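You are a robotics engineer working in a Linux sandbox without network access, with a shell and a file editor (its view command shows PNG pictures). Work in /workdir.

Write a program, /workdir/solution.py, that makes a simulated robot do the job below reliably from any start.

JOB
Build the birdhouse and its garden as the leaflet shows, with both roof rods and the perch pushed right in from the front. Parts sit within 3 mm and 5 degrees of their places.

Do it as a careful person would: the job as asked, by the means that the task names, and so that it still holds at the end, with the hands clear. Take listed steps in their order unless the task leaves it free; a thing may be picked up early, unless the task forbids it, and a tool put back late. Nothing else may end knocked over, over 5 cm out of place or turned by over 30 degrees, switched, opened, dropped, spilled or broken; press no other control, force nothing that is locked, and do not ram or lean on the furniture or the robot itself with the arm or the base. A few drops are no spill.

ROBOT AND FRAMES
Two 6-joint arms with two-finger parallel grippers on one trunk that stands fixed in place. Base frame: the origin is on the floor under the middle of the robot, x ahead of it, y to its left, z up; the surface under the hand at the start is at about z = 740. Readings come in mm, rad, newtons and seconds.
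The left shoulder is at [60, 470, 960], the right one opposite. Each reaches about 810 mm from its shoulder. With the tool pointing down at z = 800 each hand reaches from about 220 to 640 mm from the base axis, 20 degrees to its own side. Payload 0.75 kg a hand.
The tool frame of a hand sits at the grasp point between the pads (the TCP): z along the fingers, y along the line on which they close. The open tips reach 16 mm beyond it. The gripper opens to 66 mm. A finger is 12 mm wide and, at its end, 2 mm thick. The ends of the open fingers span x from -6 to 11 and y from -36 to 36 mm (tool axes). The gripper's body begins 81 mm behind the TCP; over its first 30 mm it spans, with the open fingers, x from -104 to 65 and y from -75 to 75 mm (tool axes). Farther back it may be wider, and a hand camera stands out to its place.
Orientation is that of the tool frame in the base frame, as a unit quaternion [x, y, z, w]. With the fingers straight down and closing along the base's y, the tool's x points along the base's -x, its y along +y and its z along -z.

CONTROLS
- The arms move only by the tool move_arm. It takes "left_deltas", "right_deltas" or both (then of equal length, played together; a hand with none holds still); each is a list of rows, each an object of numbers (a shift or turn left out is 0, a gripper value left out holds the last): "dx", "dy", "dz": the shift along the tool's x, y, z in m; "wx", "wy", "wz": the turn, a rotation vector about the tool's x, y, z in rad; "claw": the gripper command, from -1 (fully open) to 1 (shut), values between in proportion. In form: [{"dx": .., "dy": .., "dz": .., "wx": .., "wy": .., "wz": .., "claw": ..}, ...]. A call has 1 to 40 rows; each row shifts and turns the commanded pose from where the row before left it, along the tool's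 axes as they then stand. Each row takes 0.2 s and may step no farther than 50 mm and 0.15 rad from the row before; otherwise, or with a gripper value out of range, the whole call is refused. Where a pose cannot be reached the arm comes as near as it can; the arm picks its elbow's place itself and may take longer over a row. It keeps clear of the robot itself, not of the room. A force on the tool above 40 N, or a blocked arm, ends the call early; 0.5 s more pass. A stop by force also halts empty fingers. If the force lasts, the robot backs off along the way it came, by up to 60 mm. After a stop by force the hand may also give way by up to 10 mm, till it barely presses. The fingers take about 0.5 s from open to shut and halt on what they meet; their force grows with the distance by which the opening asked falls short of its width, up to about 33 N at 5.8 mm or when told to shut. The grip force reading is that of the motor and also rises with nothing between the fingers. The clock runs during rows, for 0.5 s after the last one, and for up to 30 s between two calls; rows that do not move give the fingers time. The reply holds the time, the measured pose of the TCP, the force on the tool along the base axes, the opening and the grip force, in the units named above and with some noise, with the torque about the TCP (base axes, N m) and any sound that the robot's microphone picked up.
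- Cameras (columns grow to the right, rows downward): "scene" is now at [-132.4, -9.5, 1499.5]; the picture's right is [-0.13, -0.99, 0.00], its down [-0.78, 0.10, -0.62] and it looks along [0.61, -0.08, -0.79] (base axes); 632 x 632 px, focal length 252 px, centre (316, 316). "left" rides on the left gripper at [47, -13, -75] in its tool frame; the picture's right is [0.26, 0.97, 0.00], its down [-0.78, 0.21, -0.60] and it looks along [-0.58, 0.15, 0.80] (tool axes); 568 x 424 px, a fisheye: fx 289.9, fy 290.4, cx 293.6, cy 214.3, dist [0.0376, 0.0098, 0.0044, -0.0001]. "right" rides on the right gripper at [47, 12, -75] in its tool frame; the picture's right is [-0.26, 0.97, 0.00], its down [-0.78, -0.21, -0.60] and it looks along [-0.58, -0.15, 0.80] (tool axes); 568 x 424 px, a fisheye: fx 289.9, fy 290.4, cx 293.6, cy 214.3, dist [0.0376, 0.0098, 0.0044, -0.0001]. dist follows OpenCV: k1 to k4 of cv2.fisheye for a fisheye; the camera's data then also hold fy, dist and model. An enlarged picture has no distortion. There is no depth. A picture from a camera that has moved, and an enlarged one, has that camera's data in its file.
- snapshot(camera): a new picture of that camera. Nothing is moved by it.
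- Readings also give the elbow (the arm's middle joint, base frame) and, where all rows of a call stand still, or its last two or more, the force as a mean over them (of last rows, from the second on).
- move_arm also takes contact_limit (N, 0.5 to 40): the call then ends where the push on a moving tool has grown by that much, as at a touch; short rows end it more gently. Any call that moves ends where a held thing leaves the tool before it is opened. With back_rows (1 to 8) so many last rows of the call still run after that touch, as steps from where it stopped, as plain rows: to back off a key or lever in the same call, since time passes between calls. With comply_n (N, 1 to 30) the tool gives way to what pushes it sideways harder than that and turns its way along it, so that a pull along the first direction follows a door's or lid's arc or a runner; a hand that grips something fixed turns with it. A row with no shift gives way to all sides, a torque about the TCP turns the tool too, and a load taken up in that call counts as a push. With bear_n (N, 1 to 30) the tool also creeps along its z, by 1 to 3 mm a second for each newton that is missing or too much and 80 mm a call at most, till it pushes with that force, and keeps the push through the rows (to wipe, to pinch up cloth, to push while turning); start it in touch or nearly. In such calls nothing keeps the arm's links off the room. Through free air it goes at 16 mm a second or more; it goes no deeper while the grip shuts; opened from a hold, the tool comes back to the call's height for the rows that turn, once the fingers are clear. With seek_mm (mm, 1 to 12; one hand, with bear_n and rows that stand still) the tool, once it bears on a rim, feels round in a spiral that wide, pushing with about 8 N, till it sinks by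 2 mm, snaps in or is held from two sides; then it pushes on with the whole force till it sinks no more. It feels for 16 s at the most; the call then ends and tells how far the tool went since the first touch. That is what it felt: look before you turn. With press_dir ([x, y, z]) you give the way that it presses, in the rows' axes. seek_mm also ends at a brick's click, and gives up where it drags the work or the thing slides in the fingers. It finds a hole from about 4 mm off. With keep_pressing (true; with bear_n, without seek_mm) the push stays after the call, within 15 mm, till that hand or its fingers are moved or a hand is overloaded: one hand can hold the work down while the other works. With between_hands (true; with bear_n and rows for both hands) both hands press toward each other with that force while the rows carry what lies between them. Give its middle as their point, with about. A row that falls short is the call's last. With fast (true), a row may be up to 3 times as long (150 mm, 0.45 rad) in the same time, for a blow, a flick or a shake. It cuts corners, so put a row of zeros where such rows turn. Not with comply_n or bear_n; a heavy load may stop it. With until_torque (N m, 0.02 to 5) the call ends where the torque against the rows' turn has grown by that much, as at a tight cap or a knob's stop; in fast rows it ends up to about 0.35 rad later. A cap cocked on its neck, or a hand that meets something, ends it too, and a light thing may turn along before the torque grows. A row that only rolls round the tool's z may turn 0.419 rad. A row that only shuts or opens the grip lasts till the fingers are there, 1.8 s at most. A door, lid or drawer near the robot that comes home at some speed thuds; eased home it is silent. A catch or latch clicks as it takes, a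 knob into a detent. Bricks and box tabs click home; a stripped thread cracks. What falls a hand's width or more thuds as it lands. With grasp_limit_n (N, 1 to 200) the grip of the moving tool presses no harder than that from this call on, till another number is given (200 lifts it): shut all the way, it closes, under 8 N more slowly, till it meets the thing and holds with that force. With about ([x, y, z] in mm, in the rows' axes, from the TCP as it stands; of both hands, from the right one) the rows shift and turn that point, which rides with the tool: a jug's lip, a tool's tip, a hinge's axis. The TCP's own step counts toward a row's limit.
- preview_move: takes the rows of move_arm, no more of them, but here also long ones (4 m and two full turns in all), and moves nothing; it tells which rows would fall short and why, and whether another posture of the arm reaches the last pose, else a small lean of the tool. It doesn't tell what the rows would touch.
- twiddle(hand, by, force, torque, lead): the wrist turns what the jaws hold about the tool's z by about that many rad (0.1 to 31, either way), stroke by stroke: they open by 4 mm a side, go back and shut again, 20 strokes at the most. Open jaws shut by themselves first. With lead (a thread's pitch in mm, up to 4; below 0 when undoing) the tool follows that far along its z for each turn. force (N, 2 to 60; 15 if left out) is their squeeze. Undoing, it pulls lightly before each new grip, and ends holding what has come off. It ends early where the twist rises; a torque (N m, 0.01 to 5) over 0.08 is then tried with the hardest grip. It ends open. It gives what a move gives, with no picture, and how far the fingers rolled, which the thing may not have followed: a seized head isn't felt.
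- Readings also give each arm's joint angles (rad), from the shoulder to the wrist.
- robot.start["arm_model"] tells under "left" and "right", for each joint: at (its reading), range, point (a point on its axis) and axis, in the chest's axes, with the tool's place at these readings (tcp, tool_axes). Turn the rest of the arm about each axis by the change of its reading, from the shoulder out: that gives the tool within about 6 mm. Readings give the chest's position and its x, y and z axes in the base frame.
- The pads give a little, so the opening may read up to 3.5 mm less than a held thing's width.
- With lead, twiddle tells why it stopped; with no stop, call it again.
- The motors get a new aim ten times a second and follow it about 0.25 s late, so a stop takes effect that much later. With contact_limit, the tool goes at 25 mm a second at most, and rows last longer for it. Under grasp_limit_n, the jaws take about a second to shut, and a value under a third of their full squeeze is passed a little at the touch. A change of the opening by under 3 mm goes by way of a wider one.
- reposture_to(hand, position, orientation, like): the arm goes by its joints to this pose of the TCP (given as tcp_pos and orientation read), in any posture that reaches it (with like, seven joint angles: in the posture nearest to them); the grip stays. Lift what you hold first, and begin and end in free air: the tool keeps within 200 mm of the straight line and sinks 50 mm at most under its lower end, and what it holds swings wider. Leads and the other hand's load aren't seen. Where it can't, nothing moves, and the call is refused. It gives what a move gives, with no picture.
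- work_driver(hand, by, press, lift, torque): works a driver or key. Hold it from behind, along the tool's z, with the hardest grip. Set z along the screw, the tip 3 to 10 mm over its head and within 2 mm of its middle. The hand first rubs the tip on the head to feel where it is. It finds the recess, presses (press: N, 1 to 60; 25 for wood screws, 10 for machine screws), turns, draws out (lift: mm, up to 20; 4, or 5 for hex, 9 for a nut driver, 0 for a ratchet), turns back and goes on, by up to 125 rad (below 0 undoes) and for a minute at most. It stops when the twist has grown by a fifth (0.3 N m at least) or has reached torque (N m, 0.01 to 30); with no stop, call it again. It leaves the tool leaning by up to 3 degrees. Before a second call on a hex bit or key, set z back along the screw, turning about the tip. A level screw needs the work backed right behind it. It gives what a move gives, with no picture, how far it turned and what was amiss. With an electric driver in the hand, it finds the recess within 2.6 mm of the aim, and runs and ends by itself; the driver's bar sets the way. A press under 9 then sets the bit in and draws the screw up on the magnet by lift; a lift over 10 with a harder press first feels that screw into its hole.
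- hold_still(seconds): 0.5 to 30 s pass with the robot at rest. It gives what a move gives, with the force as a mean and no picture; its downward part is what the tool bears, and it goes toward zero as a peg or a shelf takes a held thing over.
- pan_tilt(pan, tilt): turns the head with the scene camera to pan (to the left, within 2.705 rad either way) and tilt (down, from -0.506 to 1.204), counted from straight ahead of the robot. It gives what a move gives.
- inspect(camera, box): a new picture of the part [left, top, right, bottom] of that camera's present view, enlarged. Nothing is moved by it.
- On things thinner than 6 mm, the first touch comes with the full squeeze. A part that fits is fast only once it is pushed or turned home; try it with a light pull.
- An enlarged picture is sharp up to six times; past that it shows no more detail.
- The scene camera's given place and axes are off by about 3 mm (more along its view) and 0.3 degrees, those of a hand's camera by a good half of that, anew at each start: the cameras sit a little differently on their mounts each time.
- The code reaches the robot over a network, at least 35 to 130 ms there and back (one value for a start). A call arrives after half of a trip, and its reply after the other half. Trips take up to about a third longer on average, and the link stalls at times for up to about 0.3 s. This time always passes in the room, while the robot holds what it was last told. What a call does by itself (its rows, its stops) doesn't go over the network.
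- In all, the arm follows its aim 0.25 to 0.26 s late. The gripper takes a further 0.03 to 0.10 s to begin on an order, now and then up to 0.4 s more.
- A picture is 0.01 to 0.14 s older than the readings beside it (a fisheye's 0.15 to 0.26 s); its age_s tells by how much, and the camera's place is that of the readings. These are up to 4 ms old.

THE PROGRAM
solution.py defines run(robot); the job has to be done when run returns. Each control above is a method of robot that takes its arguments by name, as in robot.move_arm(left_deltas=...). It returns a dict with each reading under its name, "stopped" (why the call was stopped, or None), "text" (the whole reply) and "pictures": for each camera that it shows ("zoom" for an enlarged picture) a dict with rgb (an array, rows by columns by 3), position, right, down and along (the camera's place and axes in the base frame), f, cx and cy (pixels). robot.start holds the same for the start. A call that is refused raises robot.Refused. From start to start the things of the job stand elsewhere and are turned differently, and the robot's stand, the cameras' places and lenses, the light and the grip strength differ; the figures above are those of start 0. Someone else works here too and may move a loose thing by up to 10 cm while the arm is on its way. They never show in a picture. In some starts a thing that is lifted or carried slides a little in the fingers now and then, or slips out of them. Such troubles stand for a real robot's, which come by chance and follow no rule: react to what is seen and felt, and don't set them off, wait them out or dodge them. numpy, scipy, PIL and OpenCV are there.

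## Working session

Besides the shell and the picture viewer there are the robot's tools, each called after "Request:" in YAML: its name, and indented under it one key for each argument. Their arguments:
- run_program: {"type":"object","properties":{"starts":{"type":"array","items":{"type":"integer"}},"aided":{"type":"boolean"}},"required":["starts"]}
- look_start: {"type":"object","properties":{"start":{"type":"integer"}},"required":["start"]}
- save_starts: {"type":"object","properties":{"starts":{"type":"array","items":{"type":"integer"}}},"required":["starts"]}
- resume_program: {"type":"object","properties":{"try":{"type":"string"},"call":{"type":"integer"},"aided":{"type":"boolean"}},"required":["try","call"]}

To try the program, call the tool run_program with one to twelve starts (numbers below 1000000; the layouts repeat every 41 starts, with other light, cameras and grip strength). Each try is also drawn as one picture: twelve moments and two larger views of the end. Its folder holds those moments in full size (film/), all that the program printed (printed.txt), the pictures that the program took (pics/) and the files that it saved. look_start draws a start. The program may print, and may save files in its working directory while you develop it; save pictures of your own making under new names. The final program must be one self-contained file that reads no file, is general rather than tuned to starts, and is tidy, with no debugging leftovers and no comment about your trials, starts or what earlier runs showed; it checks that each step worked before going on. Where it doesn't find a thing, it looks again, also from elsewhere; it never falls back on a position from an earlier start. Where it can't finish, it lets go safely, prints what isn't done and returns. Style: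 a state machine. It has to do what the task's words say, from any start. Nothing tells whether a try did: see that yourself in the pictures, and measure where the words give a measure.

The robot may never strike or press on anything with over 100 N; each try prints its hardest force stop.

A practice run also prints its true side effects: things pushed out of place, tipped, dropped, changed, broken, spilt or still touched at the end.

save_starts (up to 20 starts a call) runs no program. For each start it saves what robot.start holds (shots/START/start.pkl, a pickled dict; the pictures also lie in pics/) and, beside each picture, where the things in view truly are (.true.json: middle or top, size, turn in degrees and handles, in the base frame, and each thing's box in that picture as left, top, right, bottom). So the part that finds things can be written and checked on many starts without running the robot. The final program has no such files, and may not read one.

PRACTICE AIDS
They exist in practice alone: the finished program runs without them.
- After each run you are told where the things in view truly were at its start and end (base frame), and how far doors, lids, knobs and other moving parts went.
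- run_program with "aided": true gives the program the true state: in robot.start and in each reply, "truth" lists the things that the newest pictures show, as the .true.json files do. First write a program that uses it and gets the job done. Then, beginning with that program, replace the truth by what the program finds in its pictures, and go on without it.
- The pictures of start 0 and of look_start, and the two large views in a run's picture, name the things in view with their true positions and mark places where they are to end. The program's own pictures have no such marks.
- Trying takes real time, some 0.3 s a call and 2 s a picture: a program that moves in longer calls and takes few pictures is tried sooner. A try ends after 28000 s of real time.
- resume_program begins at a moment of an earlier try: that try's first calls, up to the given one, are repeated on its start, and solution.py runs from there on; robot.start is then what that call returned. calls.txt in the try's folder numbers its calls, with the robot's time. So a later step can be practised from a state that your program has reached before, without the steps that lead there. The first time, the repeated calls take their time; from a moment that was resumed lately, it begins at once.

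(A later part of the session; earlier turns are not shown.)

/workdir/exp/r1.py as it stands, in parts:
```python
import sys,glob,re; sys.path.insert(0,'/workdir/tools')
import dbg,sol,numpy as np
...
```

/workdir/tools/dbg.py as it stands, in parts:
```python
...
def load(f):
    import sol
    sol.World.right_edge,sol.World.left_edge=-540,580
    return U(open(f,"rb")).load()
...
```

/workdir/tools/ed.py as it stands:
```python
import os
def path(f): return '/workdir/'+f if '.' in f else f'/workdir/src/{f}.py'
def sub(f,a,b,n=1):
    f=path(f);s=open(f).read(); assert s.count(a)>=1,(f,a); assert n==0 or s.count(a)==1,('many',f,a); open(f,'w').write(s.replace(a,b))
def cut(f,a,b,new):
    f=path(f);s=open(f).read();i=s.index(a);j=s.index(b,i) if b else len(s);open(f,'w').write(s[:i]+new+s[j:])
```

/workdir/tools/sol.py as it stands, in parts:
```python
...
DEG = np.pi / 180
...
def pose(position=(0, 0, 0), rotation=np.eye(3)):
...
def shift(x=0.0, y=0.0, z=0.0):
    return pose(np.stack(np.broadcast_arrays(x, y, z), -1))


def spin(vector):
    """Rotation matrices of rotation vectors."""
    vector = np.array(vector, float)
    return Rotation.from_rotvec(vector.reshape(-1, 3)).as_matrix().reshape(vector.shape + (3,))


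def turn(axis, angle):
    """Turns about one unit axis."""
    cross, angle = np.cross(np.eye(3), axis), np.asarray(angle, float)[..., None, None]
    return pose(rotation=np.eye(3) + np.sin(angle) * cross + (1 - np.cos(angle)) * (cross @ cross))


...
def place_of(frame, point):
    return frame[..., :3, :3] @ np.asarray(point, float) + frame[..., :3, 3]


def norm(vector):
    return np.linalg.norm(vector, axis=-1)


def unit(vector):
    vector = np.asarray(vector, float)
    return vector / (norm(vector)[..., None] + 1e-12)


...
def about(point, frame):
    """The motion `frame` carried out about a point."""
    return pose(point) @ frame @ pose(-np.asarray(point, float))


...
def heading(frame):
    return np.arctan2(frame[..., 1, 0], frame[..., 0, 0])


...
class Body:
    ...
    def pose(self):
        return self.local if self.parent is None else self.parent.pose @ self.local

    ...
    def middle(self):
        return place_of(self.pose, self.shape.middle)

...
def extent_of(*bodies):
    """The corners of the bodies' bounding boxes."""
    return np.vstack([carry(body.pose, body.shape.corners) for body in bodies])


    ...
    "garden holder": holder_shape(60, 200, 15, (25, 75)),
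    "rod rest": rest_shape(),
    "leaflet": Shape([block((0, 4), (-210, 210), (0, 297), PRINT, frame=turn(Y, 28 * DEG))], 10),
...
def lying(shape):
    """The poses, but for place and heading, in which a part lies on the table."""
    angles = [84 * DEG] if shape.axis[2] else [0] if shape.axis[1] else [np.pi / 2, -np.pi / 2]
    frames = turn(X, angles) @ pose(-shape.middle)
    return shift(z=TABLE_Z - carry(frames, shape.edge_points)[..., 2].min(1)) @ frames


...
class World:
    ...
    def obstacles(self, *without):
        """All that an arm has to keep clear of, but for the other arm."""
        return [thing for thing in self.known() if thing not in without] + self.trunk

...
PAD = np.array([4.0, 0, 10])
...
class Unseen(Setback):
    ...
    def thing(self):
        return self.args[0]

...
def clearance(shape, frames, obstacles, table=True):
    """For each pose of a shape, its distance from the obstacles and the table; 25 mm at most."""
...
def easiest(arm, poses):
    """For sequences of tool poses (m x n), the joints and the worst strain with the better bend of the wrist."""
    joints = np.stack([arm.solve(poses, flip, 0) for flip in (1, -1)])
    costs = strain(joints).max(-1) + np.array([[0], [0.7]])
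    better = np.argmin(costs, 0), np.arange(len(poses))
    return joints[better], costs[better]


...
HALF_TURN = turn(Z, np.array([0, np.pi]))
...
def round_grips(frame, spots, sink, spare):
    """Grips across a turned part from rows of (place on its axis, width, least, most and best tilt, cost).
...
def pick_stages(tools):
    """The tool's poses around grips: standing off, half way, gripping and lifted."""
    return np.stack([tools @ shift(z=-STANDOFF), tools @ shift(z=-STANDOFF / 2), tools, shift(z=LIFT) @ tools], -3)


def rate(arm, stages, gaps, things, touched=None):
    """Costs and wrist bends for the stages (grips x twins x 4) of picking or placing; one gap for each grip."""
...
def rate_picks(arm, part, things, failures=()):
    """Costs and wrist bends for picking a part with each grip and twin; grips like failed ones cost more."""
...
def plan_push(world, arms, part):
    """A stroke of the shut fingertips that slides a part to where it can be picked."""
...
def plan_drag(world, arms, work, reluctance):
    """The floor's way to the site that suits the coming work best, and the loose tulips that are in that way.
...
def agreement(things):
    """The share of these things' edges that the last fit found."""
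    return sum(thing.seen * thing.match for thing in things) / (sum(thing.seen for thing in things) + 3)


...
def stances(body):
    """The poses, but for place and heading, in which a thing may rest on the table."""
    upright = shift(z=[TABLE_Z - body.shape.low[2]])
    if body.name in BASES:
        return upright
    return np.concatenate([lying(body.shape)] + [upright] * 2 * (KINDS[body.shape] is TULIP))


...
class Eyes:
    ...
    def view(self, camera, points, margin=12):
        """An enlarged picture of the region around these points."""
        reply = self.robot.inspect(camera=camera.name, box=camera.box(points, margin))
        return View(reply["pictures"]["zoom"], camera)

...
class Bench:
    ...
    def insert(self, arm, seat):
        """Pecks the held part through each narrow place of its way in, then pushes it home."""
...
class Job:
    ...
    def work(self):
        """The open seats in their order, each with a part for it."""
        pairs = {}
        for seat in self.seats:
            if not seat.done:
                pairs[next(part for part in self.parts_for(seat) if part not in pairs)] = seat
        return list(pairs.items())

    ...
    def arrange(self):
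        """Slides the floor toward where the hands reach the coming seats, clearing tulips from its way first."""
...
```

View /workdir/v/a.png

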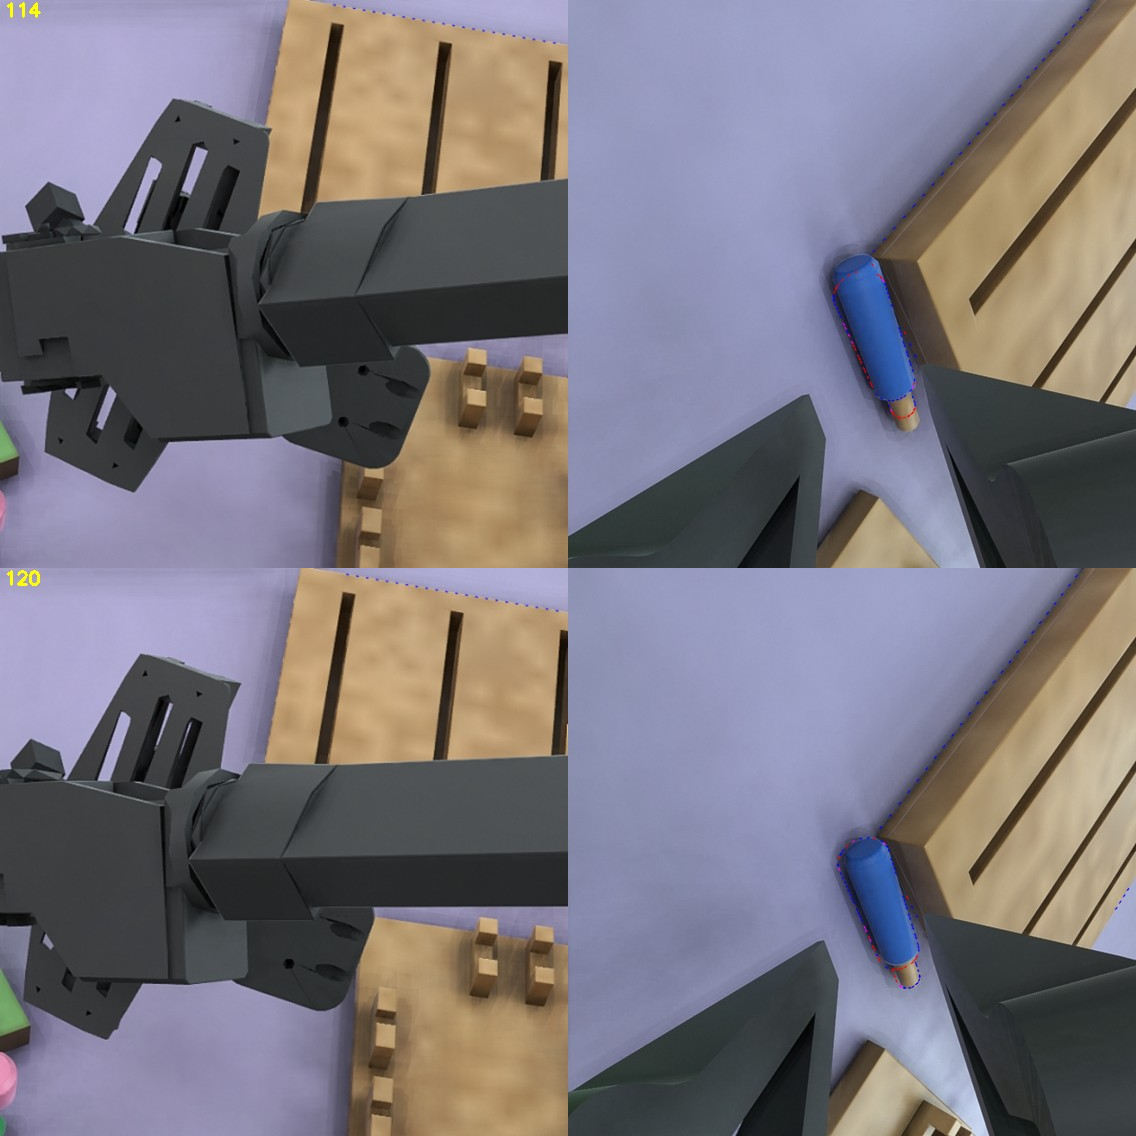

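```bash
cd /workdir && cat src/g_eyes.py
```

```text
# ---------------------------------------------------------------- looking

BASES = ["floor", *STOCK]
POSE_SLACK = np.array([0.12, 0.12, 0.12, 6])
# The turns after which a thing looks nearly the same.
LOOK_ALIKES = {"floor": [turn(Z, np.pi)], "perch": [about((0, -20, 0), turn(Z, np.pi))]}


def restore(places):
    for body, local in places.items():
        body.local = local


def agreement(things):
    """The share of these things' edges that the last fit found."""
    return sum(thing.seen * thing.match for thing in things) / (sum(thing.seen for thing in things) + 3)


def play_of(thing):
    """How far a thing may have moved since it was last seen."""
    if thing.name in BASES:
        return flat_doubt(2, 1)
    if thing.parent is None:
        return doubt(2.5, 5, thing.shape.middle)
    if thing.parent.name in BASES:
        return doubt(1 + thing.shape.axis * (0, 2, 0), 2 if thing.shape.axis.any() else (2.5, 1, 1))
    to_thing = adjoint(inverse(thing.local))
    return to_thing @ doubt((2, 1, 2), (1.5, 4, 1.5), PAD) @ to_thing.T


def stances(body):
    """The poses, but for place and heading, in which a thing may rest on the table."""
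    upright = shift(z=[TABLE_Z - body.shape.low[2]])
    if body.name in BASES:
        return upright
    return np.concatenate([lying(body.shape)] + [upright] * 2 * (KINDS[body.shape] is TULIP))


def propped(body, most_tilt):
    """Stances of a part that are tilted at random, with their lowest point on the table, on a base or on the house."""
    count = 2000
    frames = (turn(X, RANDOM.uniform(0, most_tilt * DEG, count)) @ turn(Z, RANDOM.uniform(-np.pi, np.pi, count))
              @ RANDOM.choice(stances(body), count))
    levels = np.where(RANDOM.random(count) < most_tilt / 300, RANDOM.uniform(20, 150, count),
                      RANDOM.choice([0, 0, 0, 10, 15, 18], count))
    return shift(z=TABLE_Z + levels - carry(frames, probes(body.shape))[..., 2].min(1)) @ frames


class Eyes:
    """Keeps the world's model in step with what the three cameras show."""

    def __init__(self, robot, world):
        self.robot, self.world = robot, world
        picture = robot.start["pictures"]["scene"]
        self.scene = Camera("scene", picture, None, picture_pose(picture))

    def view(self, camera, points, margin=12):
        """An enlarged picture of the region around these points."""
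        reply = self.robot.inspect(camera=camera.name, box=camera.box(points, margin))
        return View(reply["pictures"]["zoom"], camera)

    def overview(self):
        return self.view(self.scene, [(x, y, TABLE_Z) for x in (230, 800) for y in (-470, 560)])

    def look(self, thing, base, points, arms=(), margin=15):
        """Fits a thing, a base near it and the arms' hands to new pictures of these points."""
        views = [self.view(self.scene, points, margin + 25)] + [self.view(arm.camera, points, margin) for arm in arms]
        around = [] if base is None else [other for other in self.world.group(base) if other is not thing]
        doubts = {} if base is None else {base: play_of(base)}
        doubts.update({arm.hand: arm.hand_doubt() for arm in arms})
        doubts[thing] = play_of(thing)
        sought = list(doubts)
        doubts.update({other: doubt(0.35, (0.6 if other.shape.axis.any() else 2.2, 0.4, 0.4))
                       for other in around if other is not base})
        before, best = {body: body.local for body in doubts}, (0.4, None)
        alike = LOOK_ALIKES.get(thing.name, []) if thing.parent is None and thing is not base else []
        for widen, (index, twist) in itertools.product((1, 3, 7), enumerate([np.eye(4), *alike])):
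            if index == 0 and best[0] > 0.72:
                break
            thing.local = thing.local @ twist
            fit(self.world, views, [thing] + around,
                {body: covariance * (widen ** 2 if body in sought else 1) for body, covariance in doubts.items()})
            merit = min(agreement([thing]), agreement([thing] + around)) - 0.012 * widen
            if merit > best[0]:
                best = (merit, {body: (body.local, body.covariance) for body in sought})
                for other in around:
                    other.sighted = other.pose if other.match > 0.55 or other.seen < 30 else None
            restore(before)
        if best[1] is None:
            raise Unseen(thing)
        for body, (local, covariance) in best[1].items():
            body.local, body.covariance = local, covariance
        for arm in arms:
            arm.learn()

    def plausible(self, body, poses):
        """Which poses have the thing over the table: in a usual place, or neither in the air nor inside another."""
        middles = place_of(poses, body.shape.middle)
        gaps = clearance(body.shape, poses, [thing for thing in self.world.known() if body not in thing.chain()], False)
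        resting = middles[:, 2] < place_of(stances(body), body.shape.middle)[:, 2].max() + 4
        sunk = (carry(poses, probes(body.shape))[..., 2].min(1) < TABLE_Z - 3) | (gaps < -2.5)
        at_home = (norm(middles[:, None] - place_of(self.world.homes_of(body), body.shape.middle)) < 10).any(1)
        return ((resting | (gaps < 5)) & ~sunk | at_home) & self.world.over_table(middles)

    def leads(self, body, view, most_tilt):
        """The poses of a thing that suit the colours in a view best, and its usual places near them."""
        search, homes = Search(self.world, view, body, self.world.group(body)), self.world.homes_of(body)
        resting = stances(body) if body.name in BASES else propped(body, most_tilt)
        guesses = np.concatenate([homes, search.guesses(resting, 4000 + 200 * most_tilt)])
        guesses = guesses[self.plausible(body, guesses)][:2500 + 30 * most_tilt]
        spread = doubt(np.array([1, 1, most_tilt / 180]) * body.shape.radius / 10, (most_tilt / 10, most_tilt / 10, 10))
        leads = search.best(guesses, spread, 6 + most_tilt // 15) if len(guesses) else []
        log("find", body.name, [(int(a), round(float(c), 2), f[:3, 3].round().tolist(), int(heading(f) / DEG)) for a, c, f in leads[:3]])  #DBG
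        frames = []
        for gain, share, frame in leads:
            new = not any(np.allclose(frame, other, 0, POSE_SLACK) for other in frames)
            if new and gain > 0.6 * leads[0][0] and share > 0.25:
                frames.append(frame)
        twins = [frame @ twist for frame in frames[:1] for twist in LOOK_ALIKES.get(body.name, [])]
        return [home for home in homes if any(norm(place_of(home - frame, body.shape.middle)) < 30 for frame in frames)
                ] + frames + twins

    def find(self, body, views):
        """Seeks a thing anywhere in the views by its colours, then tries the best places by its edges in close-ups."""
        note("find", self, body, views)  #DBG
        before, is_base = (body.parent, body.local), body.name in BASES
        body.parent, body.local = None, np.eye(4)
        things = self.world.group(body)
        nominal = {thing: thing.local for thing in things}
        doubts = {thing: play_of(thing) for thing in things}
        best, close_ups, aim = (0.5, None, nominal), None, np.zeros(3)
        may_lean = not is_base and (len(views) > 1 or body.name in LOOSE)
        for most_tilt, view in itertools.product((0, 90) if may_lean else (0,), views):
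            for frame in self.leads(body, view, most_tilt) if best[0] < 0.75 else []:
                restore({**nominal, body: frame})
                if norm(body.middle - aim) > 30:
                    if best[0] > 0.7:
                        continue
                    close_ups, aim = [self.view(each.camera, extent_of(*things), 25) for each in views], body.middle
                ray = unit(body.middle - view.camera.pose[:3, 3])
                depth = np.r_[ray @ frame[:3, :3] * most_tilt / 6, 0, 0, 0]
                doubts[body] = (flat_doubt(body.shape.radius / 25, 3) if is_base
                                else 2 * play_of(body) + np.outer(depth, depth))
                fit(self.world, close_ups, things, doubts)
                frames = pose(np.outer([0] if is_base else [0, -3, 3, -6, 6, -9, 9], ray)) @ body.pose
                frames = frames[self.plausible(body, frames)]
                at_home = any(np.allclose(body.pose, home, 0, POSE_SLACK) for home in self.world.homes_of(body))
                merit = agreement(things) * (1.2 if at_home else 1 - most_tilt / 1500)
                if merit > best[0] and len(frames):
                    best = (merit, close_ups[0], {**nominal, body: frames[0]})
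        restore(best[2])
        if best[1] is None:
            body.parent, body.local = before
        else:  #DBG
            log("found", body.name, body.middle, heading(body.pose) / DEG, best[0])  #DBG
        return best[1]

    def find_table(self, view):
        """Finds the table's edges and the leaflet, which stands square to them."""
        world, xs, ys = self.world, np.arange(190, 860, 3), np.arange(-750, 750, 3)
        pixels = view.pixels(carry(inverse(self.scene.pose), shift(xs[:, None], ys, TABLE_Z)[..., :3, 3]))
        cloth, paper = view.likeness(pixels, CLOTH) - view.likeness(pixels, ROBOT), view.likeness(pixels, PRINT) - 0.45
        near = np.argmin(np.cumsum(cloth[:, np.abs(ys) < 350].mean(1) - 0.3)[xs < 420])
        far = max(np.argmin(np.cumsum(paper[:, np.abs(ys) < 150].mean(1))[:-6]), near + 80)
        middle = np.argmax(np.convolve(paper[far + 1:far + 6].mean(0) - (np.abs(ys) > 360), np.ones(140), "same"))
        shown = view.inside(pixels[near:far])
        covered = np.cumsum((cloth[near:far] * shown).sum(0) / (shown.sum(0) + 1) - 0.15)
        world.near_edge, world.far_edge = xs[near], xs[far] - 3
        world.right_edge, world.left_edge = min(ys[np.argmin(covered)], -400), max(ys[np.argmax(covered)], 400)
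        world["leaflet"].local = shift(world.far_edge, ys[middle], TABLE_Z)
        fit(world, [view], [world["leaflet"]], {world["leaflet"]: doubt((3, 25, 0), (0, 1, 0.5))})
        log("table", xs[near], xs[far], ys[middle], world.right_edge, world.left_edge)  #DBG

    def survey(self):
        """Finds the table's edges, the floor and the holders, and levels the scene camera on them."""
        world, view = self.world, self.overview()
        self.find_table(view)
        close_ups = [close_up for name in BASES if (close_up := self.find(world[name], [view]))]
        if len(close_ups) < 3:
            raise Setback("the kit is not to be seen")
        things = [thing for thing in world.known() if thing.name != "leaflet"]
        to_camera = adjoint(inverse(self.scene.pose) @ pose(extent_of(*things).mean(0)))
        doubts = {self.scene: to_camera @ doubt((0, 0, 4), (0.3, 0.3, 0)) @ to_camera.T}
        fit(world, close_ups, things, {**doubts, **{thing: play_of(thing) for thing in things}})

    def confirms(self, body, view):
        """Whether a view shows a thing where it is thought to be, or too little of it to tell."""
        things, local = self.world.group(body), body.local
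        note("quiet", True)  #DBG
        fit(self.world, [view], things, {body: play_of(body) / 4})
        note("quiet", False)  #DBG
        moved, body.local = norm((body.local - local)[:3, 3]), local
        seen = sum(thing.seen for thing in things)
        if not (seen < 6 or (agreement(things) > 0.45 * seen / (seen + 3) and moved < 4)):  #DBG
            log("review doubts", body.name, seen, agreement(things), moved)  #DBG
        return seen < 6 or (agreement(things) > 0.45 * seen / (seen + 3) and moved < 4)

    def review(self):
        """Checks that the loose things are where they were, in a close-up if in doubt, and seeks those that are not."""
        view = self.overview()
        for body in [thing for thing in self.world.things.values() if thing.parent is None and thing.name != "leaflet"]:
            if body.known and self.confirms(body, view):
                continue
            if not body.known or not self.confirms(body, self.view(self.scene, extent_of(body), 25)):
                self.find(body, [view])
```

```bash
cd /workdir && ls runs/030_start71/dbg | grep job_4[89] ; sed -n 1,200p tools/dbg.py | grep -n "def load" -A22; grep -n "class Search" -A75 src/d_vision.py
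```

```text
job_481_choose.pkl
job_484_arrange.pkl
job_484_choose.pkl
job_485_choose.pkl
job_485_dislodge.pkl
job_485_recover.pkl
job_487_arrange.pkl
job_487_choose.pkl
job_488_choose.pkl
job_488_dislodge.pkl
job_488_recover.pkl
job_490_arrange.pkl
job_490_choose.pkl
job_491_pick.pkl
32:def load(f):
33-    import sol
34-    sol.World.right_edge,sol.World.left_edge=-540,580
35-    return U(open(f,"rb")).load()
36-def save(f,o):
37-    with open(f,'wb') as h: P(h).dump(o)
38-def overlay(views,edges,support):
39-    ims=[];k=0
40-    for v,e in zip(views,edges):
41-        im=v.raw.copy()
42-        for p,n,s in zip(e.pixels,e.normals,support[k:k+len(e.pixels)]):
43-            t=n[::-1]*(1,-1)*1.2
44-            cv2.line(im,tuple(np.round((p-t)*16).astype(int)),tuple(np.round((p+t)*16).astype(int)),(0,0,255) if s>0.25 else (255,0,255) if s>0.08 else (255,0,0),1,cv2.LINE_AA,4)
45-        k+=len(e.pixels); ims.append(cv2.resize(im,(568,568),interpolation=cv2.INTER_AREA) if im.shape[:2]!=(568,568) else im)
46-    return np.hstack(ims)
47-def note(what,*a):
48-    import sol
49-    os.makedirs(S['dir'],exist_ok=True)
50-    if what=='fit':
51-        S['n']+=1;S['t']=time.process_time();S['before']={b:b.local for b in a[3]}
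52-        if S['dump']: save('%s/%03d.pkl'%(S['dir'],S['n']),a)
53-    elif what=='fitted':
54-        world,views,things,doubts,edges,support,state,blocks=a
243:class Search:
244-    """Scores poses of a body by the colours that one view shows where the things' surfaces would lie."""
245-
246-    CELL = 3
247-
248-    def __init__(self, world, view, body, things):
249-        self.world, self.view, self.body, self.things = world, view, body, things
250-        self.eye = view.camera.pose[:3, 3]
251-        self.cells = np.stack(np.meshgrid(*[np.arange(0, n + self.CELL, self.CELL) for n in view.size]), -1)
252-        depth, paint = world.cast(self.eye, view.rays(self.cells.reshape(-1, 2)), things)
253-        self.depth, self.paint = depth.reshape(self.cells.shape[:2]), paint.reshape(self.cells.shape[:2])
254-        self.explained = np.full(self.depth.shape, 0.4)
255-        for paint in np.unique(self.paint):
256-            area = ndimage.binary_dilation(self.paint == paint)
257-            likeness = 0.8 if paint in (PRINT, NOTHING) else view.likeness(self.cells, paint)
258-            self.explained = np.maximum(self.explained, area * likeness)
259-
260-    def surface(self, count):
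261-        """So many points of the things' surfaces, as in Shape.skin, in the body's frame."""
262-        found = []
263-        for thing in self.things:
264-            frame = inverse(self.body.pose) @ thing.pose
265-            points, normals, paints, areas = thing.shape.skin()
266-            found.append((carry(frame, points), normals @ frame[:3, :3].T, paints, areas))
267-        columns = [np.concatenate(column) for column in zip(*found)]
268-        keep = RANDOM.permutation(len(columns[0]))[:count]
269-        return [column[keep] for column in columns]
270-
271-    def scores(self, poses, surface):
272-        """For each pose the matching area that it adds to the picture, and the area that it shows."""
273-        view = self.view
274-        points, normals, paints, areas = surface
275-        frames = inverse(view.camera.pose) @ poses
276-        local = carry(frames, points)
277-        pixels, distance = view.pixels(local), norm(local)
278-        column, row = np.moveaxis(np.rint(np.clip(pixels, 0, view.size - 1) / self.CELL).astype(int), -1, 0)
279-        facing = np.maximum(-(normals @ np.swapaxes(frames[:, :3, :3], 1, 2) * local).sum(2), 0) / distance
280-        shown = areas * facing * view.inside(pixels) * (distance < self.depth[row, column] + 8) * (local[..., 2] > 20)
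281-        return (shown * (view.likeness(pixels, paints) - self.explained[row, column])).sum(1), shown.sum(1)
282-
283-    def unhidden(self, frame, surface):
284-        """The part of the surface that the things do not hide from each other at this pose."""
285-        self.body.put(frame)
286-        way = carry(self.body.pose, surface[0]) - self.eye
287-        others = [body for body in self.world.known() + self.world.links if body not in self.things]
288-        keep = self.world.cast(self.eye, unit(way), others)[0] > norm(way) - 3
289-        return [column[keep] for column in surface]
290-
291-    def best(self, poses, covariance, leads=4):
292-        """Improves the best of the poses by random steps; gives them with their scores, best first."""
293-        surface, root = self.surface(400), root_of(covariance)
294-        batches = np.array_split(poses, len(poses) // 500 + 1)
295-        scores = np.concatenate([self.scores(batch, surface)[0] for batch in batches])
296-        surface, results = self.surface(1500), []
297-        for _ in range(leads):
298-            frame = poses[np.argmax(scores)]
299-            steps = step_of(inverse(frame) @ poses)
300-            scores[(norm(steps[:, :3]) < 25) & (norm(steps[:, 3:]) < 0.5)] = -np.inf
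301-            for share in 0.72 ** np.arange(8):
302-                steps = np.vstack([np.zeros(6), RANDOM.normal(size=(70, root.shape[1])) @ root.T * share])
303-                trials = about(place_of(frame, self.body.shape.middle), nudge(steps)) @ frame
304-                gains, shown = self.scores(trials, self.unhidden(frame, surface))
305-                frame = trials[np.argmax(gains)]
306-            results.append((gains.max(), gains.max() / (0.6 * shown[np.argmax(gains)] + 1), frame))
307-        return sorted(results, key=lambda result: -result[0])
308-
309-    def guesses(self, stances, count=2500):
310-        """Poses, turned at random from the stances, that put a painted point on a pixel of its colour."""
311-        points, _, paints, _ = self.surface(1500)
312-        bright = [paint for paint in np.unique(paints) if paint not in (BURNT, OAK, LEAF)] or [OAK]
313-        near = (self.paint != NOTHING).ravel()
314-        found = []
315-        for paint in bright:
316-            gain = np.maximum(self.view.likeness(self.cells, paint) - self.explained, 0).ravel() ** 3 * near + 1e-9
317-            number = count // len(bright)
318-            rays = self.view.rays(self.cells.reshape(-1, 2)[RANDOM.choice(len(gain), number, p=gain / gain.sum())])
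```

```bash
cd /workdir && cat > /tmp/t1.py <<'E'
import sys; sys.path.insert(0,'/workdir/tools')
import sol,dbg,numpy as np,time
from sol import *
np.set_printoptions(precision=1,suppress=True)
job=dbg.load('runs/030_start71/dbg/job_488_dislodge.pkl');w=job.world;p=w['perch']
print(p.middle,p.pose[:3,1]);
for n in ('roof holder','rod rest','floor'): print(n,w[n].middle,heading(w[n].pose)/DEG, clearance(p.shape,p.pose[None],[w[n]],False))
def rep(tag):
    t=time.time()
    print(tag,p.middle,clearance(p.shape,p.pose[None],w.obstacles(p),False),[rate_picks(a,p,w.obstacles())[0].min() for a in job.arms], end=' ')
    pl=plan_push(w,job.arms,p); print(pl and (pl.cost,pl.slide), round(time.time()-t,1))
rep('as found')
st=lying(p.shape); print(len(st), st[0][:3,1],place_of(st[0],p.shape.middle))
ax=p.pose[:3,1]; 
for dx in (0,-2,-4,-6):
    f=turn(Z,np.arctan2(ax[1],ax[0])-np.arctan2(st[0][1,1],st[0][0,1]))@st[0]
    m=place_of(f,p.shape.middle); p.local=shift(440.3+dx-m[0],-159.9-m[1])@f
    rep(dx)
E
python3 /tmp/t1.py; grep -n "def lying" -A22 src/*.py; grep -n "LOOSE" src/*.py
```

```text
[ 440.3 -159.9  744.6] [-0.3 -0.9 -0.1]
roof holder [ 519.  -237.   749.5] -12.122701241279955 [4.4]
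rod rest [ 328.8 -235.7  754. ] -9.055358901251905 [25.]
floor [394.7  85.9 749. ] -65.35465408653613 [25.]
as found [ 440.3 -159.9  744.6] [4.4] [np.float64(inf), np.float64(inf)] None 1.7
1 [0. 1. 0.] [  0.    0.  746.6]
0 [ 440.3 -159.9  746.6] [4.4] [np.float64(inf), np.float64(1.5936902409698064)] (np.float64(4.088812576738489), array([19.4, 72.4,  0. ])) 1.6
-2 [ 438.3 -159.9  746.6] [6.2] [np.float64(inf), np.float64(1.5936902409698064)] (np.float64(4.088812576738489), array([19.4, 72.4,  0. ])) 1.8
-4 [ 436.3 -159.9  746.6] [8.] [np.float64(inf), np.float64(1.4796717388463623)] (np.float64(3.6888125767384885), array([ -9.1, -33.8,   0. ])) 2.3
-6 [ 434.3 -159.9  746.6] [9.9] [np.float64(inf), np.float64(1.0523923933933297)] (np.float64(3.577701465627378), array([-17.5, -30.3,   0. ])) 2.3
src/b_shapes.py:322:def lying(shape):
src/b_shapes.py-323-    """The poses, but for place and heading, in which a part lies on the table."""
src/b_shapes.py-324-    angles = [84 * DEG] if shape.axis[2] else [0] if shape.axis[1] else [np.pi / 2, -np.pi / 2]
src/b_shapes.py-325-    frames = turn(X, angles) @ pose(-shape.middle)
src/b_shapes.py-326-    return shift(z=TABLE_Z - carry(frames, shape.edge_points)[..., 2].min(1)) @ frames
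src/c_world.py:21:LOOSE = ("perch", "pink tulip", "yellow tulip")
src/c_world.py:31:                self.things[name] = Body(name, SHAPES[shape], *(() if name in LOOSE else (self[holder], place)))
src/g_eyes.py:132:        may_lean = not is_base and (len(views) > 1 or body.name in LOOSE)
```

```bash
cd /workdir && for r in 020 021 022 023 024 026 030; do grep -H "SETBACK \(pick\|dislodge\)" runs/${r}_start*/log.txt 2>/dev/null | sed 's/runs.//; s/.log.txt//' | cut -c1-120; done | grep -i "perch\|tulip"; echo; for f in runs/02[46]_start*/log.txt runs/030_start*/log.txt; do echo -n "${f:5:12} "; grep "found perch\|found pink\|found yellow" $f | head -3 | sed 's/.*found //; s/ tulip//' | awk '{$1=$1};1' | tr '\n' '|'; echo; done
```

```text
020_start12:[1248  539] SETBACK pick the perch is not seen where it should be
020_start12:[1278  550] SETBACK pick the perch has moved
024_start86:[1100  506] SETBACK pick the fingers are held up short of the perch 
026_start20:[1071  564] SETBACK pick the perch is not seen where it should be 
026_start20:[1086  574] SETBACK pick the perch is not seen where it should be 
026_start20:[1110  590] SETBACK pick the perch is not seen where it should be 
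026_start20:[1127  603] SETBACK pick the perch is not seen where it should be 
026_start24:[1043  526] SETBACK dislodge no hand can bring the perch to its place 
026_start29:[1496  813] SETBACK dislodge no hand can bring the yellow tulip to its place 
026_start29:[1507  813] SETBACK dislodge no hand can bring the yellow tulip to its place 
026_start29:[1516  813] SETBACK dislodge no hand can bring the yellow tulip to its place 
026_start30:[1859  941] SETBACK pick the fingers missed the pink tulip 
026_start30:[1908  965] SETBACK pick the pink tulip is not seen where it should be 
026_start30:[1949  986] SETBACK pick the pink tulip is not seen where it should be 
026_start30:[2179 1051] SETBACK dislodge no hand can bring the pink tulip to its place 
026_start30:[2519 1128] SETBACK dislodge no hand can bring the pink tulip to its place 
026_start30:[2718 1197] SETBACK pick the pink tulip is not seen where it should be 
026_start30:[2741 1212] SETBACK pick the pink tulip is not seen where it should be 
026_start30:[3174 1312] SETBACK pick the pink tulip is not seen where it should be 
026_start30:[3196 1326] SETBACK pick the pink tulip is not seen where it should be 
026_start30:[3401 1364] SETBACK dislodge no hand can bring the pink tulip to its place 
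030_start70:[1814  816] SETBACK dislodge no hand can bring the yellow tulip to its place 
030_start70:[1844  837] SETBACK pick the yellow tulip has moved 
030_start71:[1464  644] SETBACK pick the fingers missed the perch 
030_start71:[1500  660] SETBACK dislodge no hand can bring the perch to its place 
030_start71:[1520  660] SETBACK dislodge no hand can bring the perch to its place 

024_start82/ perch [ 365.37 -282.45 765.11] -1.92 0.84|pink [571.73 64.44 765.87] -36.58 0.90|yellow [291.78 -7.6 765.18] -164.54 0.93|
024_start84/ perch [ 493.36 -192.46 755.07] -124.18 0.88|pink [661.89 210.52 766.38] 53.47 0.92|yellow [356.34 140.29 766.45] 25.90 0.95|
024_start85/ perch [ 472.09 -309.3 764.73] -0.45 0.80|pink [407.22 -91.8 766.14] -78.60 0.96|yellow [451.38 60.22 765.55] -112.68 0.97|
024_start86/ perch [ 417.01 -169.12 761.99] 3.35 0.81|pink [653.45 438.26 767. ] 70.52 0.87|yellow [386.7 419.21 765.99] 111.51 0.94|
024_start87/ perch [ 429.13 -234.88 755.78] -98.13 0.88|pink [309.72 -12.26 766.09] 55.69 0.94|yellow [351.42 79.51 765. ] 105.59 0.94|
024_start89/ perch [ 511.29 -136.1 749.11] -59.27 0.80|pink [378.03 266.57 766.13] 170.76 0.95|yellow [407.39 448.33 766.37] -83.56 0.95|
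024_start92/ perch [ 428.65 -145.29 764.5 ] -14.74 0.83|pink [384.89 1.22 766.73] -16.94 0.91|yellow [325.75 339.99 766.11] 90.47 0.94|
024_start93/ perch [ 489.27 -304.57 745.58] 171.15 0.77|pink [326.48 -30.8 766.04] -39.71 0.97|yellow [480.01 361.21 765.95] -74.65 0.96|
024_start95/ perch [ 389.01 -207.81 755.05] -175.22 0.76|pink [301.79 216.95 766.15] 74.72 0.81|yellow [276.84 304.33 765.88] 4.81 0.89|
024_start97/ perch [ 427.54 -298.01 746.24] -172.96 0.80|pink [371.45 336.38 766.03] -24.06 0.94|yellow [455.25 331.15 765.5 ] 146.87 0.93|
024_start98/ perch [ 383.65 -137.56 765.29] 8.13 0.80|pink [605.06 160.01 766.83] -115.77 0.85|yellow [308.97 416.18 766.07] -69.93 0.95|
024_start99/ perch [ 470.6 -155.18 749.94] -20.98 0.85|pink [334.65 87.47 765.66] -55.54 0.95|yellow [447.62 462.95 765.46] -122.55 0.95|
026_start20/ perch [ 367.98 -210.29 764.2 ] -21.14 0.76|pink [527.03 140.9 767.04] 61.60 0.94|yellow [313.68 386.75 765.57] -123.06 0.93|
026_start21/ perch [ 545.08 -167.29 765.27] -94.47 0.85|pink [400.12 -15.04 766. ] 38.69 0.94|yellow [450.47 429.9 766.38] 113.11 0.95|
026_start22/ perch [ 427.53 -125.87 758.84] -2.65 0.78|pink [307.79 325.3 765.4 ] 148.65 0.95|yellow [307.49 247.26 765.32] -4.46 0.97|
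026_start23/ perch [ 410.64 -256.61 745.7 ] 175.81 0.85|pink [562.89 -54.9 765.54] -46.05 0.92|yellow [506.15 37.65 765.45] 71.04 0.95|
026_start24/ perch [ 373.9 -147.76 759.09] -75.02 0.89|pink [484.6 235.08 766.28] -24.85 0.96|yellow [612.64 543.46 766.65] 159.13 0.92|
026_start25/ perch [ 421.31 -136.5 748.17] 45.61 0.89|pink [282.92 284.55 766.65] 68.33 0.94|yellow [500.42 458.24 765.91] -6.14 0.93|
026_start26/ perch [ 430.96 -327.65 764.8 ] 7.99 0.82|pink [645.84 91.1 766.07] -137.59 0.90|yellow [347.44 43.34 766.01] 150.44 0.96|
026_start27/ perch [ 412.59 -239.76 764.03] 0.08 0.76|pink [451.25 338.45 766.12] -34.18 0.95|yellow [395.66 366.64 765.83] -25.80 0.94|
026_start28/ perch [ 380.02 -292.76 765.27] 2.92 0.85|pink [522.59 400.73 766.01] 141.27 0.91|yellow [273.21 185.66 765.3 ] 103.00 0.94|
026_start29/ perch [ 462.64 -280.85 745.67] -28.29 0.76|pink [317.94 94.04 766.17] -67.87 0.94|yellow [634.23 -29.76 767.37] -10.44 0.87|
026_start30/ perch [ 434.87 -164.12 749.54] 179.57 0.70|pink [288.74 -22.75 766.98] 98.52 0.95|yellow [282.77 259.81 766.32] -0.46 0.94|
030_start61/ perch [ 369.44 -203.54 764.61] 8.96 0.81|pink [532.26 143.65 766.27] 138.16 0.88|yellow [319.29 390.25 766.43] 101.81 0.94|
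030_start62/ perch [ 539.68 -178.12 764.12] -94.65 0.88|pink [393.92 -24.97 766.58] 54.39 0.95|yellow [447.53 421.05 764.89] -88.65 0.93|
030_start63/ perch [ 418.27 -122.02 764.81] -3.52 0.83|pink [302.73 327.91 766.09] 70.43 0.92|yellow [302.66 249.99 765.54] -35.75 0.89|
030_start64/ perch [ 419.01 -254.57 745.86] 177.24 0.83|pink [569.88 -52.17 766.06] -48.09 0.92|yellow [512.92 40.11 765.9 ] 128.48 0.95|
030_start65/ perch [ 372.78 -142.84 764.91] 7.33 0.93|pink [485.3 237.18 766.71] -99.83 0.95|yellow [611.66 545.45 767.44] -23.42 0.88|
030_start66/ perch [ 427.64 -135.16 749.15] 45.89 0.89|pink [289.04 285.4 766.01] -174.77 0.97|yellow [505.28 459.32 766.22] 158.04 0.92|
030_start67/ perch [ 433.39 -333.8 765.17] 7.34 0.92|pink [649.53 83.82 766.51] 158.52 0.86|yellow [351.74 37.56 765.48] 15.05 0.94|
030_start68/ perch [ 415.66 -233.84 765.24] 0.94 0.83|pink [453.08 343.88 766.17] -91.36 0.93|yellow [397.31 371.76 765.83] 69.89 0.94|
030_start69/ perch [ 374.02 -298.38 764.29] 2.00 0.85|pink [517.58 394.87 766.18] -82.62 0.94|yellow [267.69 180.74 765.42] -141.82 0.96|
030_start70/ perch [ 452.78 -289.66 747.19] 151.45 0.83|pink [316.87 99.21 766.06] -61.62 0.95|yellow [635.17 -26.08 764.76] -165.64 0.89|
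030_start71/ perch [ 437.27 -158.09 748.99] 143.50 0.76|pink [290.47 -16.95 766.47] -39.28 0.96|yellow [282.76 265.56 766.28] -93.44 0.93|
```

```bash
cd /workdir && rm -rf src_030 && cp -r src src_030 && cat > /tmp/e1.py <<'E'
import sys; sys.path.insert(0,'/workdir/tools')
from ed import *
f='g_eyes'
import inspect; print(inspect.getsource(sub))
E
python3 /tmp/e1.py; sed -n 1,139p src/a_geometry.py | grep -n "^def " 
```

```text
def sub(f,a,b,n=1):
    f=path(f);s=open(f).read(); assert s.count(a)>=1,(f,a); assert n==0 or s.count(a)==1,('many',f,a); open(f,'w').write(s.replace(a,b))

26:def pose(position=(0, 0, 0), rotation=np.eye(3)):
35:def shift(x=0.0, y=0.0, z=0.0):
39:def spin(vector):
45:def turn(axis, angle):
51:def inverse(frame):
56:def nudge(step):
62:def step_of(frame):
68:def carry(frame, points):
73:def place_of(frame, point):
77:def norm(vector):
81:def unit(vector):
86:def axes(z, x):
93:def about(point, frame):
98:def adjoint(frame):
107:def doubt(millimetres, degrees, pivot=(0, 0, 0)):
113:def flat_doubt(millimetres, degrees):
118:def root_of(covariance):
126:def between(start, end, millimetres, radians):
133:def heading(frame):
137:def flattened(frame):
```

```bash
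cd /workdir && cat > /tmp/e1.py <<'E'
import sys; sys.path.insert(0,'/workdir/tools')
from ed import *
f='g_eyes'
sub(f,'''def agreement(things):
    """The share of these things' edges that the last fit found."""
    return sum(thing.seen * thing.match for thing in things) / (sum(thing.seen for thing in things) + 3)
''','''def agreement(things, least=0):
    """The share of these things' edges that the last fit found, taking at least so many to be in sight."""
    return sum(thing.seen * thing.match for thing in things) / (max(sum(thing.seen for thing in things), least) + 3)
''')
sub(f,'''def propped(body, most_tilt):''','''def settled(body, ray):
    """A part's pose; one that nearly rests on the table is brought to rest there along this line of sight."""
    axis = body.shape.axis if body.shape.axis.any() else Y
    way = body.pose[:3, :3] @ axis
    for stance in stances(body):
        rise, drop = stance[2, :3] @ axis, body.middle[2] - place_of(stance, body.shape.middle)[2]
        at_rest = np.r_[unit(way[:2]) * np.sqrt(max(1 - rise ** 2, 0)), rise]
        if norm(at_rest - way) < 10 * DEG and -7 < drop < 1.5:
            return pose(-ray * drop / ray[2]) @ about(body.middle, pose(rotation=spin(np.cross(way, at_rest)))) @ body.pose
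    return body.pose


def propped(body, most_tilt):''')
sub(f,'''        best, close_ups, aim = (0.5, None, nominal), None, np.zeros(3)
''','''        best, close_ups, aim, in_sight = (0.5, None, nominal), None, np.zeros(3), 0
''')
sub(f,'''                    close_ups, aim = [self.view(each.camera, extent_of(*things), 25) for each in views], body.middle
''','''                    close_ups = [self.view(each.camera, extent_of(*things), 25) for each in views]
                    aim, in_sight = body.middle, 0
''')
sub(f,'''                frames = pose(np.outer([0] if is_base else [0, -3, 3, -6, 6, -9, 9], ray)) @ body.pose
''','''                in_sight = in_sight or body.seen
                frames = (body.pose[None] if is_base
                          else pose(np.outer([0, -3, 3, -6, 6, -9, 9], ray)) @ settled(body, ray))
''')
sub(f,'merit = agreement(things) * (1.2','merit = agreement(things, 0.7 * in_sight) * (1.2')
E
python3 /tmp/e1.py; sed -n 39,44p src/a_geometry.py; sed -n 77,84p src/a_geometry.py; awk 'length>120 && !/#DBG/' src/*.py; python3 build.py; cat > /tmp/t2.py <<'E'
import sys; sys.path.insert(0,'/workdir/tools')
import sol,dbg,numpy as np,time
from sol import *
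np.set_printoptions(precision=2,suppress=True)
for f,n in (('030_start71/dbg/job_488_dislodge','perch'),('030_start70/dbg/job_567_dislodge','yellow tulip')):
    job=dbg.load('runs/'+f+'.pkl');w=job.world;p=w[n]
    print(p.middle,p.pose[:3,:3]@p.shape.axis,[rate_picks(a,p,w.obstacles())[0].min() for a in job.arms])
    p.local=settled(p,unit(p.middle-job.eyes.scene.pose[:3,3]))
    print(p.middle,p.pose[:3,:3]@p.shape.axis,[rate_picks(a,p,w.obstacles())[0].min() for a in job.arms], w.far_edge)
E
python3 /tmp/t2.py
```

```text
def spin(vector):
    """Rotation matrices of rotation vectors."""
    vector = np.array(vector, float)
    return Rotation.from_rotvec(vector.reshape(-1, 3)).as_matrix().reshape(vector.shape + (3,))


def norm(vector):
    return np.linalg.norm(vector, axis=-1)


def unit(vector):
    vector = np.asarray(vector, float)
    return vector / (norm(vector)[..., None] + 1e-12)

            return pose(-ray * drop / ray[2]) @ about(body.middle, pose(rotation=spin(np.cross(way, at_rest)))) @ body.pose
[ 440.34 -159.88  744.64] [-0.32 -0.95 -0.06] [np.float64(inf), np.float64(inf)]
[ 438.86 -159.46  746.58] [-0.32 -0.95 -0.  ] [np.float64(inf), np.float64(1.6652127324809238)] 634
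[635.17 -26.08 764.76] [ 0.03 -0.    1.  ] [np.float64(inf), np.float64(inf)]
[632.81 -26.04 767.  ] [ 0. -0.  1.] [np.float64(inf), np.float64(inf)] 691
```

```bash
cd /workdir && python3 - <<'E'
import sys; sys.path.insert(0,'/workdir/tools')
from ed import *
sub('g_eyes','''            return pose(-ray * drop / ray[2]) @ about(body.middle, pose(rotation=spin(np.cross(way, at_rest)))) @ body.pose
''','''            return about(body.middle, pose(-ray * drop / ray[2], spin(np.cross(way, at_rest)))) @ body.pose
''')
E
sed -n 93,96p src/a_geometry.py; python3 build.py; cat > /tmp/t3.py <<'E'
import sys; sys.path.insert(0,'/workdir/tools')
import sol,dbg,numpy as np,time
from sol import *
np.set_printoptions(precision=1,suppress=True,linewidth=200)
job=dbg.load('runs/030_start70/dbg/job_567_dislodge.pkl');w=job.world;p=w['yellow tulip']
p.local=settled(p,unit(p.middle-job.eyes.scene.pose[:3,3]));print(p.middle)
p.local=pose(p.local[:3,3])
az=np.arange(0,360,5)
for a in job.arms:
  for tilt in np.arange(90,141,5):
    fr=round_grips(np.eye(4),[(37,22,int(tilt),int(tilt),165,0)],8,14)[0][0]
    for h in HALF_TURN:
        g=turn(Z,az*DEG)@fr@h@pose(-PAD)
        st=pick_stages(p.pose@g[None])
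        c,_=rate(a,st,np.array([36.]),w.obstacles(),p); c0=easiest(a,st[0])[1]
        if np.isfinite(c0).any(): print(a.side,tilt,int(h[0,0]),'reach',az[np.isfinite(c0)].tolist()[::3],'ok',[(int(x),round(float(y),1)) for x,y in zip(az,c[0]) if np.isfinite(y)])
E
python3 /tmp/t3.py
```

```text
def about(point, frame):
    """The motion `frame` carried out about a point."""
    return pose(point) @ frame @ pose(-np.asarray(point, float))

[632.8 -26.  767. ]
right 105 1 reach [30, 45] ok []
right 110 1 reach [20, 35, 50] ok [(55, 1.7)]
right 110 -1 reach [25, 50] ok []
right 115 1 reach [20, 45] ok [(55, 2.3)]
right 115 -1 reach [20, 35, 55] ok []
right 120 1 reach [20, 45] ok [(55, 2.2)]
right 120 -1 reach [20, 45] ok []
right 125 1 reach [20, 45] ok [(55, 1.5)]
right 125 -1 reach [20, 45] ok [(55, 2.2)]
right 130 1 reach [25, 40] ok []
right 130 -1 reach [20, 35, 55] ok [(55, 3.3)]
right 135 -1 reach [30] ok []
```

```bash
cd /workdir && for f in runs/02[46]_start*/log.txt runs/030_start*/log.txt; do echo -n "${f:5:12} "; grep " site " $f | head -1 | sed 's/.*site//' | awk '{$1=$1};1'; done | cut -c1-150; ls runs/030_start70/dbg | grep arrange; cat > /tmp/t4.py <<'E'
import sys,glob; sys.path.insert(0,'/workdir/tools')
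import sol,dbg,numpy as np,time
from sol import *
np.set_printoptions(precision=1,suppress=True,linewidth=200)
sol.log=lambda *a: print(*a)
f=sorted(glob.glob('runs/030_start70/dbg/*arrange.pkl'),key=lambda s:int(s.split('_')[-2]))[0]
job=dbg.load(f);w=job.world
for h in (5,12):
    sol.MOST_HINDRANCE=h*1.0
    plan_drag(w,job.arms,job.work(),1.5)
E
python3 /tmp/t4.py
```

```text
024_start82/ [344.52 6.37] -83.37 score 15.10 now [51.52] [0.1 0. 0.1 3.3 0.3 1.2 0.7 1. 0.4 4. 1.3 1.3 0.2 0.1]
024_start84/ [432.57 76.11] -87.78 score 17.86 now [51.78] [0.6 0. 0.3 1.9 3.5 1.7 2.8 1.1 0.4 1.5 0.7 1.3 0.4 0.1]
024_start85/ [433.26 -18.3 ] -89.61 score 19.16 now [67.14] [1.2 0.3 3.1 4.8 0.5 1.2 0.5 1. 0.4 4. 0.7 2. 0.1 0.3]
024_start86/ [396.98 74.1 ] -76.74 score 11.32 now [57.43] [0.2 0. 0.1 1.2 2. 1.2 1.8 1. 0.4 1.8 1.3 1.3 0.1 0.1]
024_start87/ [394.03 46.68] -79.40 score 15.72 now [63.21] [0.1 0.1 0.3 2.6 0.9 1.2 0.9 1. 0.4 0.8 1.1 1.3 0.1 0.1]
024_start89/ [434.76 80.62] -81.59 score 16.03 now [72.95] [0.4 0.1 0.3 1.9 2.6 1.2 2.6 1.1 0.4 0.2 0.8 1.3 0.1 0.1]
024_start92/ [394.57 80.28] -74.15 score 13.68 now [57.56] [0.1 0. 0. 1. 1.4 1.2 0.8 1. 0.7 4. 1.3 1.3 0.1 0.1]
024_start93/ [383.17 -45.11] -86.91 score 19.30 now [68.97] [1. 0.2 2.9 4.1 0.1 1.5 1.1 0.6 0.4 4. 0.8 1.4 0.1 0.7]
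024_start95/ [358.94 54.51] -69.75 score 8.96 now [22.82] [0. 0. 0. 1. 0.7 1.2 0.5 1. 0.9 4. 1.3 1.3 0.1 0.1]
024_start97/ [367.02 -30.69] -99.56 score 13.57 now [41.83] [0.8 0.1 0.9 4. 0.1 1.6 1.1 1. 0.4 0.8 0.7 1.3 0.1 0.1]
024_start98/ [375.17 84.15] -60.31 score 7.32 now [15.68] [0. 0. 0. 0.8 1.1 0.4 0.5 0.6 0.3 4. 1.3 1.3 0.1 0.2]
024_start99/ [395.48 68.45] -74.20 score 13.39 now [59.] [0.4 0. 0. 1.2 1.2 1.1 1.1 0.9 0.8 4. 1.3 1.3 0.1 0.1]
026_start20/ [335.19 10.16] -90.42 score 13.18 now [80.83] [0.7 0. 0. 1.4 0.4 0.8 1.2 1. 0.4 0.2 1.7 1.3 0.1 0.1]
026_start21/ [402.06 80.36] -74.13 score 17.05 now [60.52] [0.2 0. 0.1 1.3 1.6 1.2 1.4 1. 0.6 0.8 2.6 1.3 0.8 0.1]
026_start22/ [400.92 109.37] -83.40 score 14.31 now [24.48] [0.1 0. 0. 0.4 4. 1. 2.4 1.1 0.4 4.1 0.7 1.3 0.1 0.1]
026_start23/ [345.9 -29.92] -91.62 score 17.02 now [39.82] [0.4 0.1 0.7 4. 0.1 0.9 0.9 1. 0.6 1.7 1.9 2. 0.1 0.9]
026_start24/ [367.32 61.65] -73.94 score 8.71 now [35.94] [0.1 0. 0. 0.9 0.8 1.2 0.7 1. 0.6 9. 1.3 1.3 0.1 0.1]
026_start25/ [356.9 49.64] -78.91 score 10.07 now [34.21] [0.1 0. 0. 1. 0.7 1.2 0.8 1. 0.4 4. 2.5 1.3 0.1 0.1]
026_start26/ [396.49 -17.13] -91.09 score 18.76 now [55.04] [0.7 0.2 1.1 4.6 0.5 1.2 1.2 1. 0.4 4. 0.9 1.5 1.2 2.1]
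026_start27/ [387.41 -39.78] -96.98 score 19.62 now [50.46] [1.8 0.9 1.3 4.2 0.2 1.2 1. 1. 0.4 3.5 1.4 1.3 0.1 0.5]
026_start28/ [337.05 -42.52] -98.50 score 15.89 now [67.45] [0.7 0.1 0.9 4.3 0. 1.9 1.9 1. 0.4 4. 2. 1.3 0.1 0.5]
026_start29/ [393.86 -28.37] -91.55 score 14.97 now [48.08] [0.8 0.2 1. 4.5 0.2 1.1 1. 1. 0.4 2. 2. 1.4 0.1 3. ]
026_start30/ [394.24 85.05] -63.92 score 12.79 now [47.88] [0. 0. 0. 1. 1.3 1.1 0.7 1. 0.7 0.6 2.6 1.3 0.1 0.2]
030_start61/ [338.61 13.04] -90.81 score 15.28 now [78.21] [0.8 0. 0. 1.5 0.4 0.8 1.2 1. 0.4 4.5 1.7 1.3 0.1 0.1]
030_start62/ [396.45 50.01] -89.32 score 17.36 now [59.83] [0.2 0. 0.3 1.7 1.5 0.8 3.2 1. 0.4 1.5 1.3 1.3 0.7 0.1]
030_start63/ [416.4 112.27] -38.38 score 13.23 now [25.96] [0. 0. 0. 0.9 2.1 0.5 0.5 0. 0. 2.8 1.8 3.4 0.1 0.7]
030_start64/ [353.3 -28.44] -91.34 score 17.38 now [39.5] [0.5 0.1 0.7 4. 0.1 1.2 0.9 1. 0.4 1.6 1.6 2.1 0.2 1.2]
030_start65/ [369.11 64.07] -73.66 score 9.20 now [35.78] [0.1 0. 0. 0.9 0.8 1.2 0.7 1. 0.7 4.5 1.3 1.3 0.1 0.1]
030_start66/ [363.23 50.74] -78.73 score 12.48 now [35.5] [0.1 0. 0. 1. 0.7 1.2 0.7 1. 0.4 4.5 2.3 1.9 0.1 0.1]
030_start67/ [399.97 -23.76] -91.31 score 19.08 now [54.54] [0.8 0.2 1.2 4.5 0.4 1.2 1.2 1. 0.4 4. 0.9 3.1 1.2 1. ]
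030_start68/ [390.57 -34.02] -96.77 score 19.34 now [49.05] [1.9 0.9 1.3 4.3 0.2 1.2 0.9 1. 0.4 4.4 1.4 1.3 0.1 0.5]
030_start69/ [330.96 -47.81] -98.70 score 17.41 now [69.56] [0.7 0.1 1. 4.3 0. 1.5 1.9 1. 0.4 4.5 0.9 2.2 0.1 0.7]
030_start70/ [392. -23.65] -76.79 score 22.37 now [50.44] [0.4 0.2 1. 4.4 0.2 0.5 1. 0. 0.4 2.5 2.5 4.7 0.1 7.3]
030_start71/ [395.35 91.6 ] -63.64 score 14.01 now [48.05] [0. 0. 0. 1. 1.3 1.1 0.7 1. 0.7 1.2 2.9 1.9 0.1 0.1]
job_039_arrange.pkl
job_153_arrange.pkl
job_494_arrange.pkl
job_511_arrange.pkl
job_523_arrange.pkl
job_566_arrange.pkl
job_569_arrange.pkl
site [392.  -23.7] -76.7942411855926 score 22.369372726506043 now [50.4] [0.4 0.2 1.  4.4 0.2 0.5 1.  0.  0.4 2.5 2.5 4.7 0.1 7.3]
site [392.  -23.7] -76.7942411855926 score 22.369372726506043 now [53.3] [0.4 0.2 1.  4.4 0.2 0.5 1.  0.  0.4 2.5 2.5 4.7 0.1 7.3]
```

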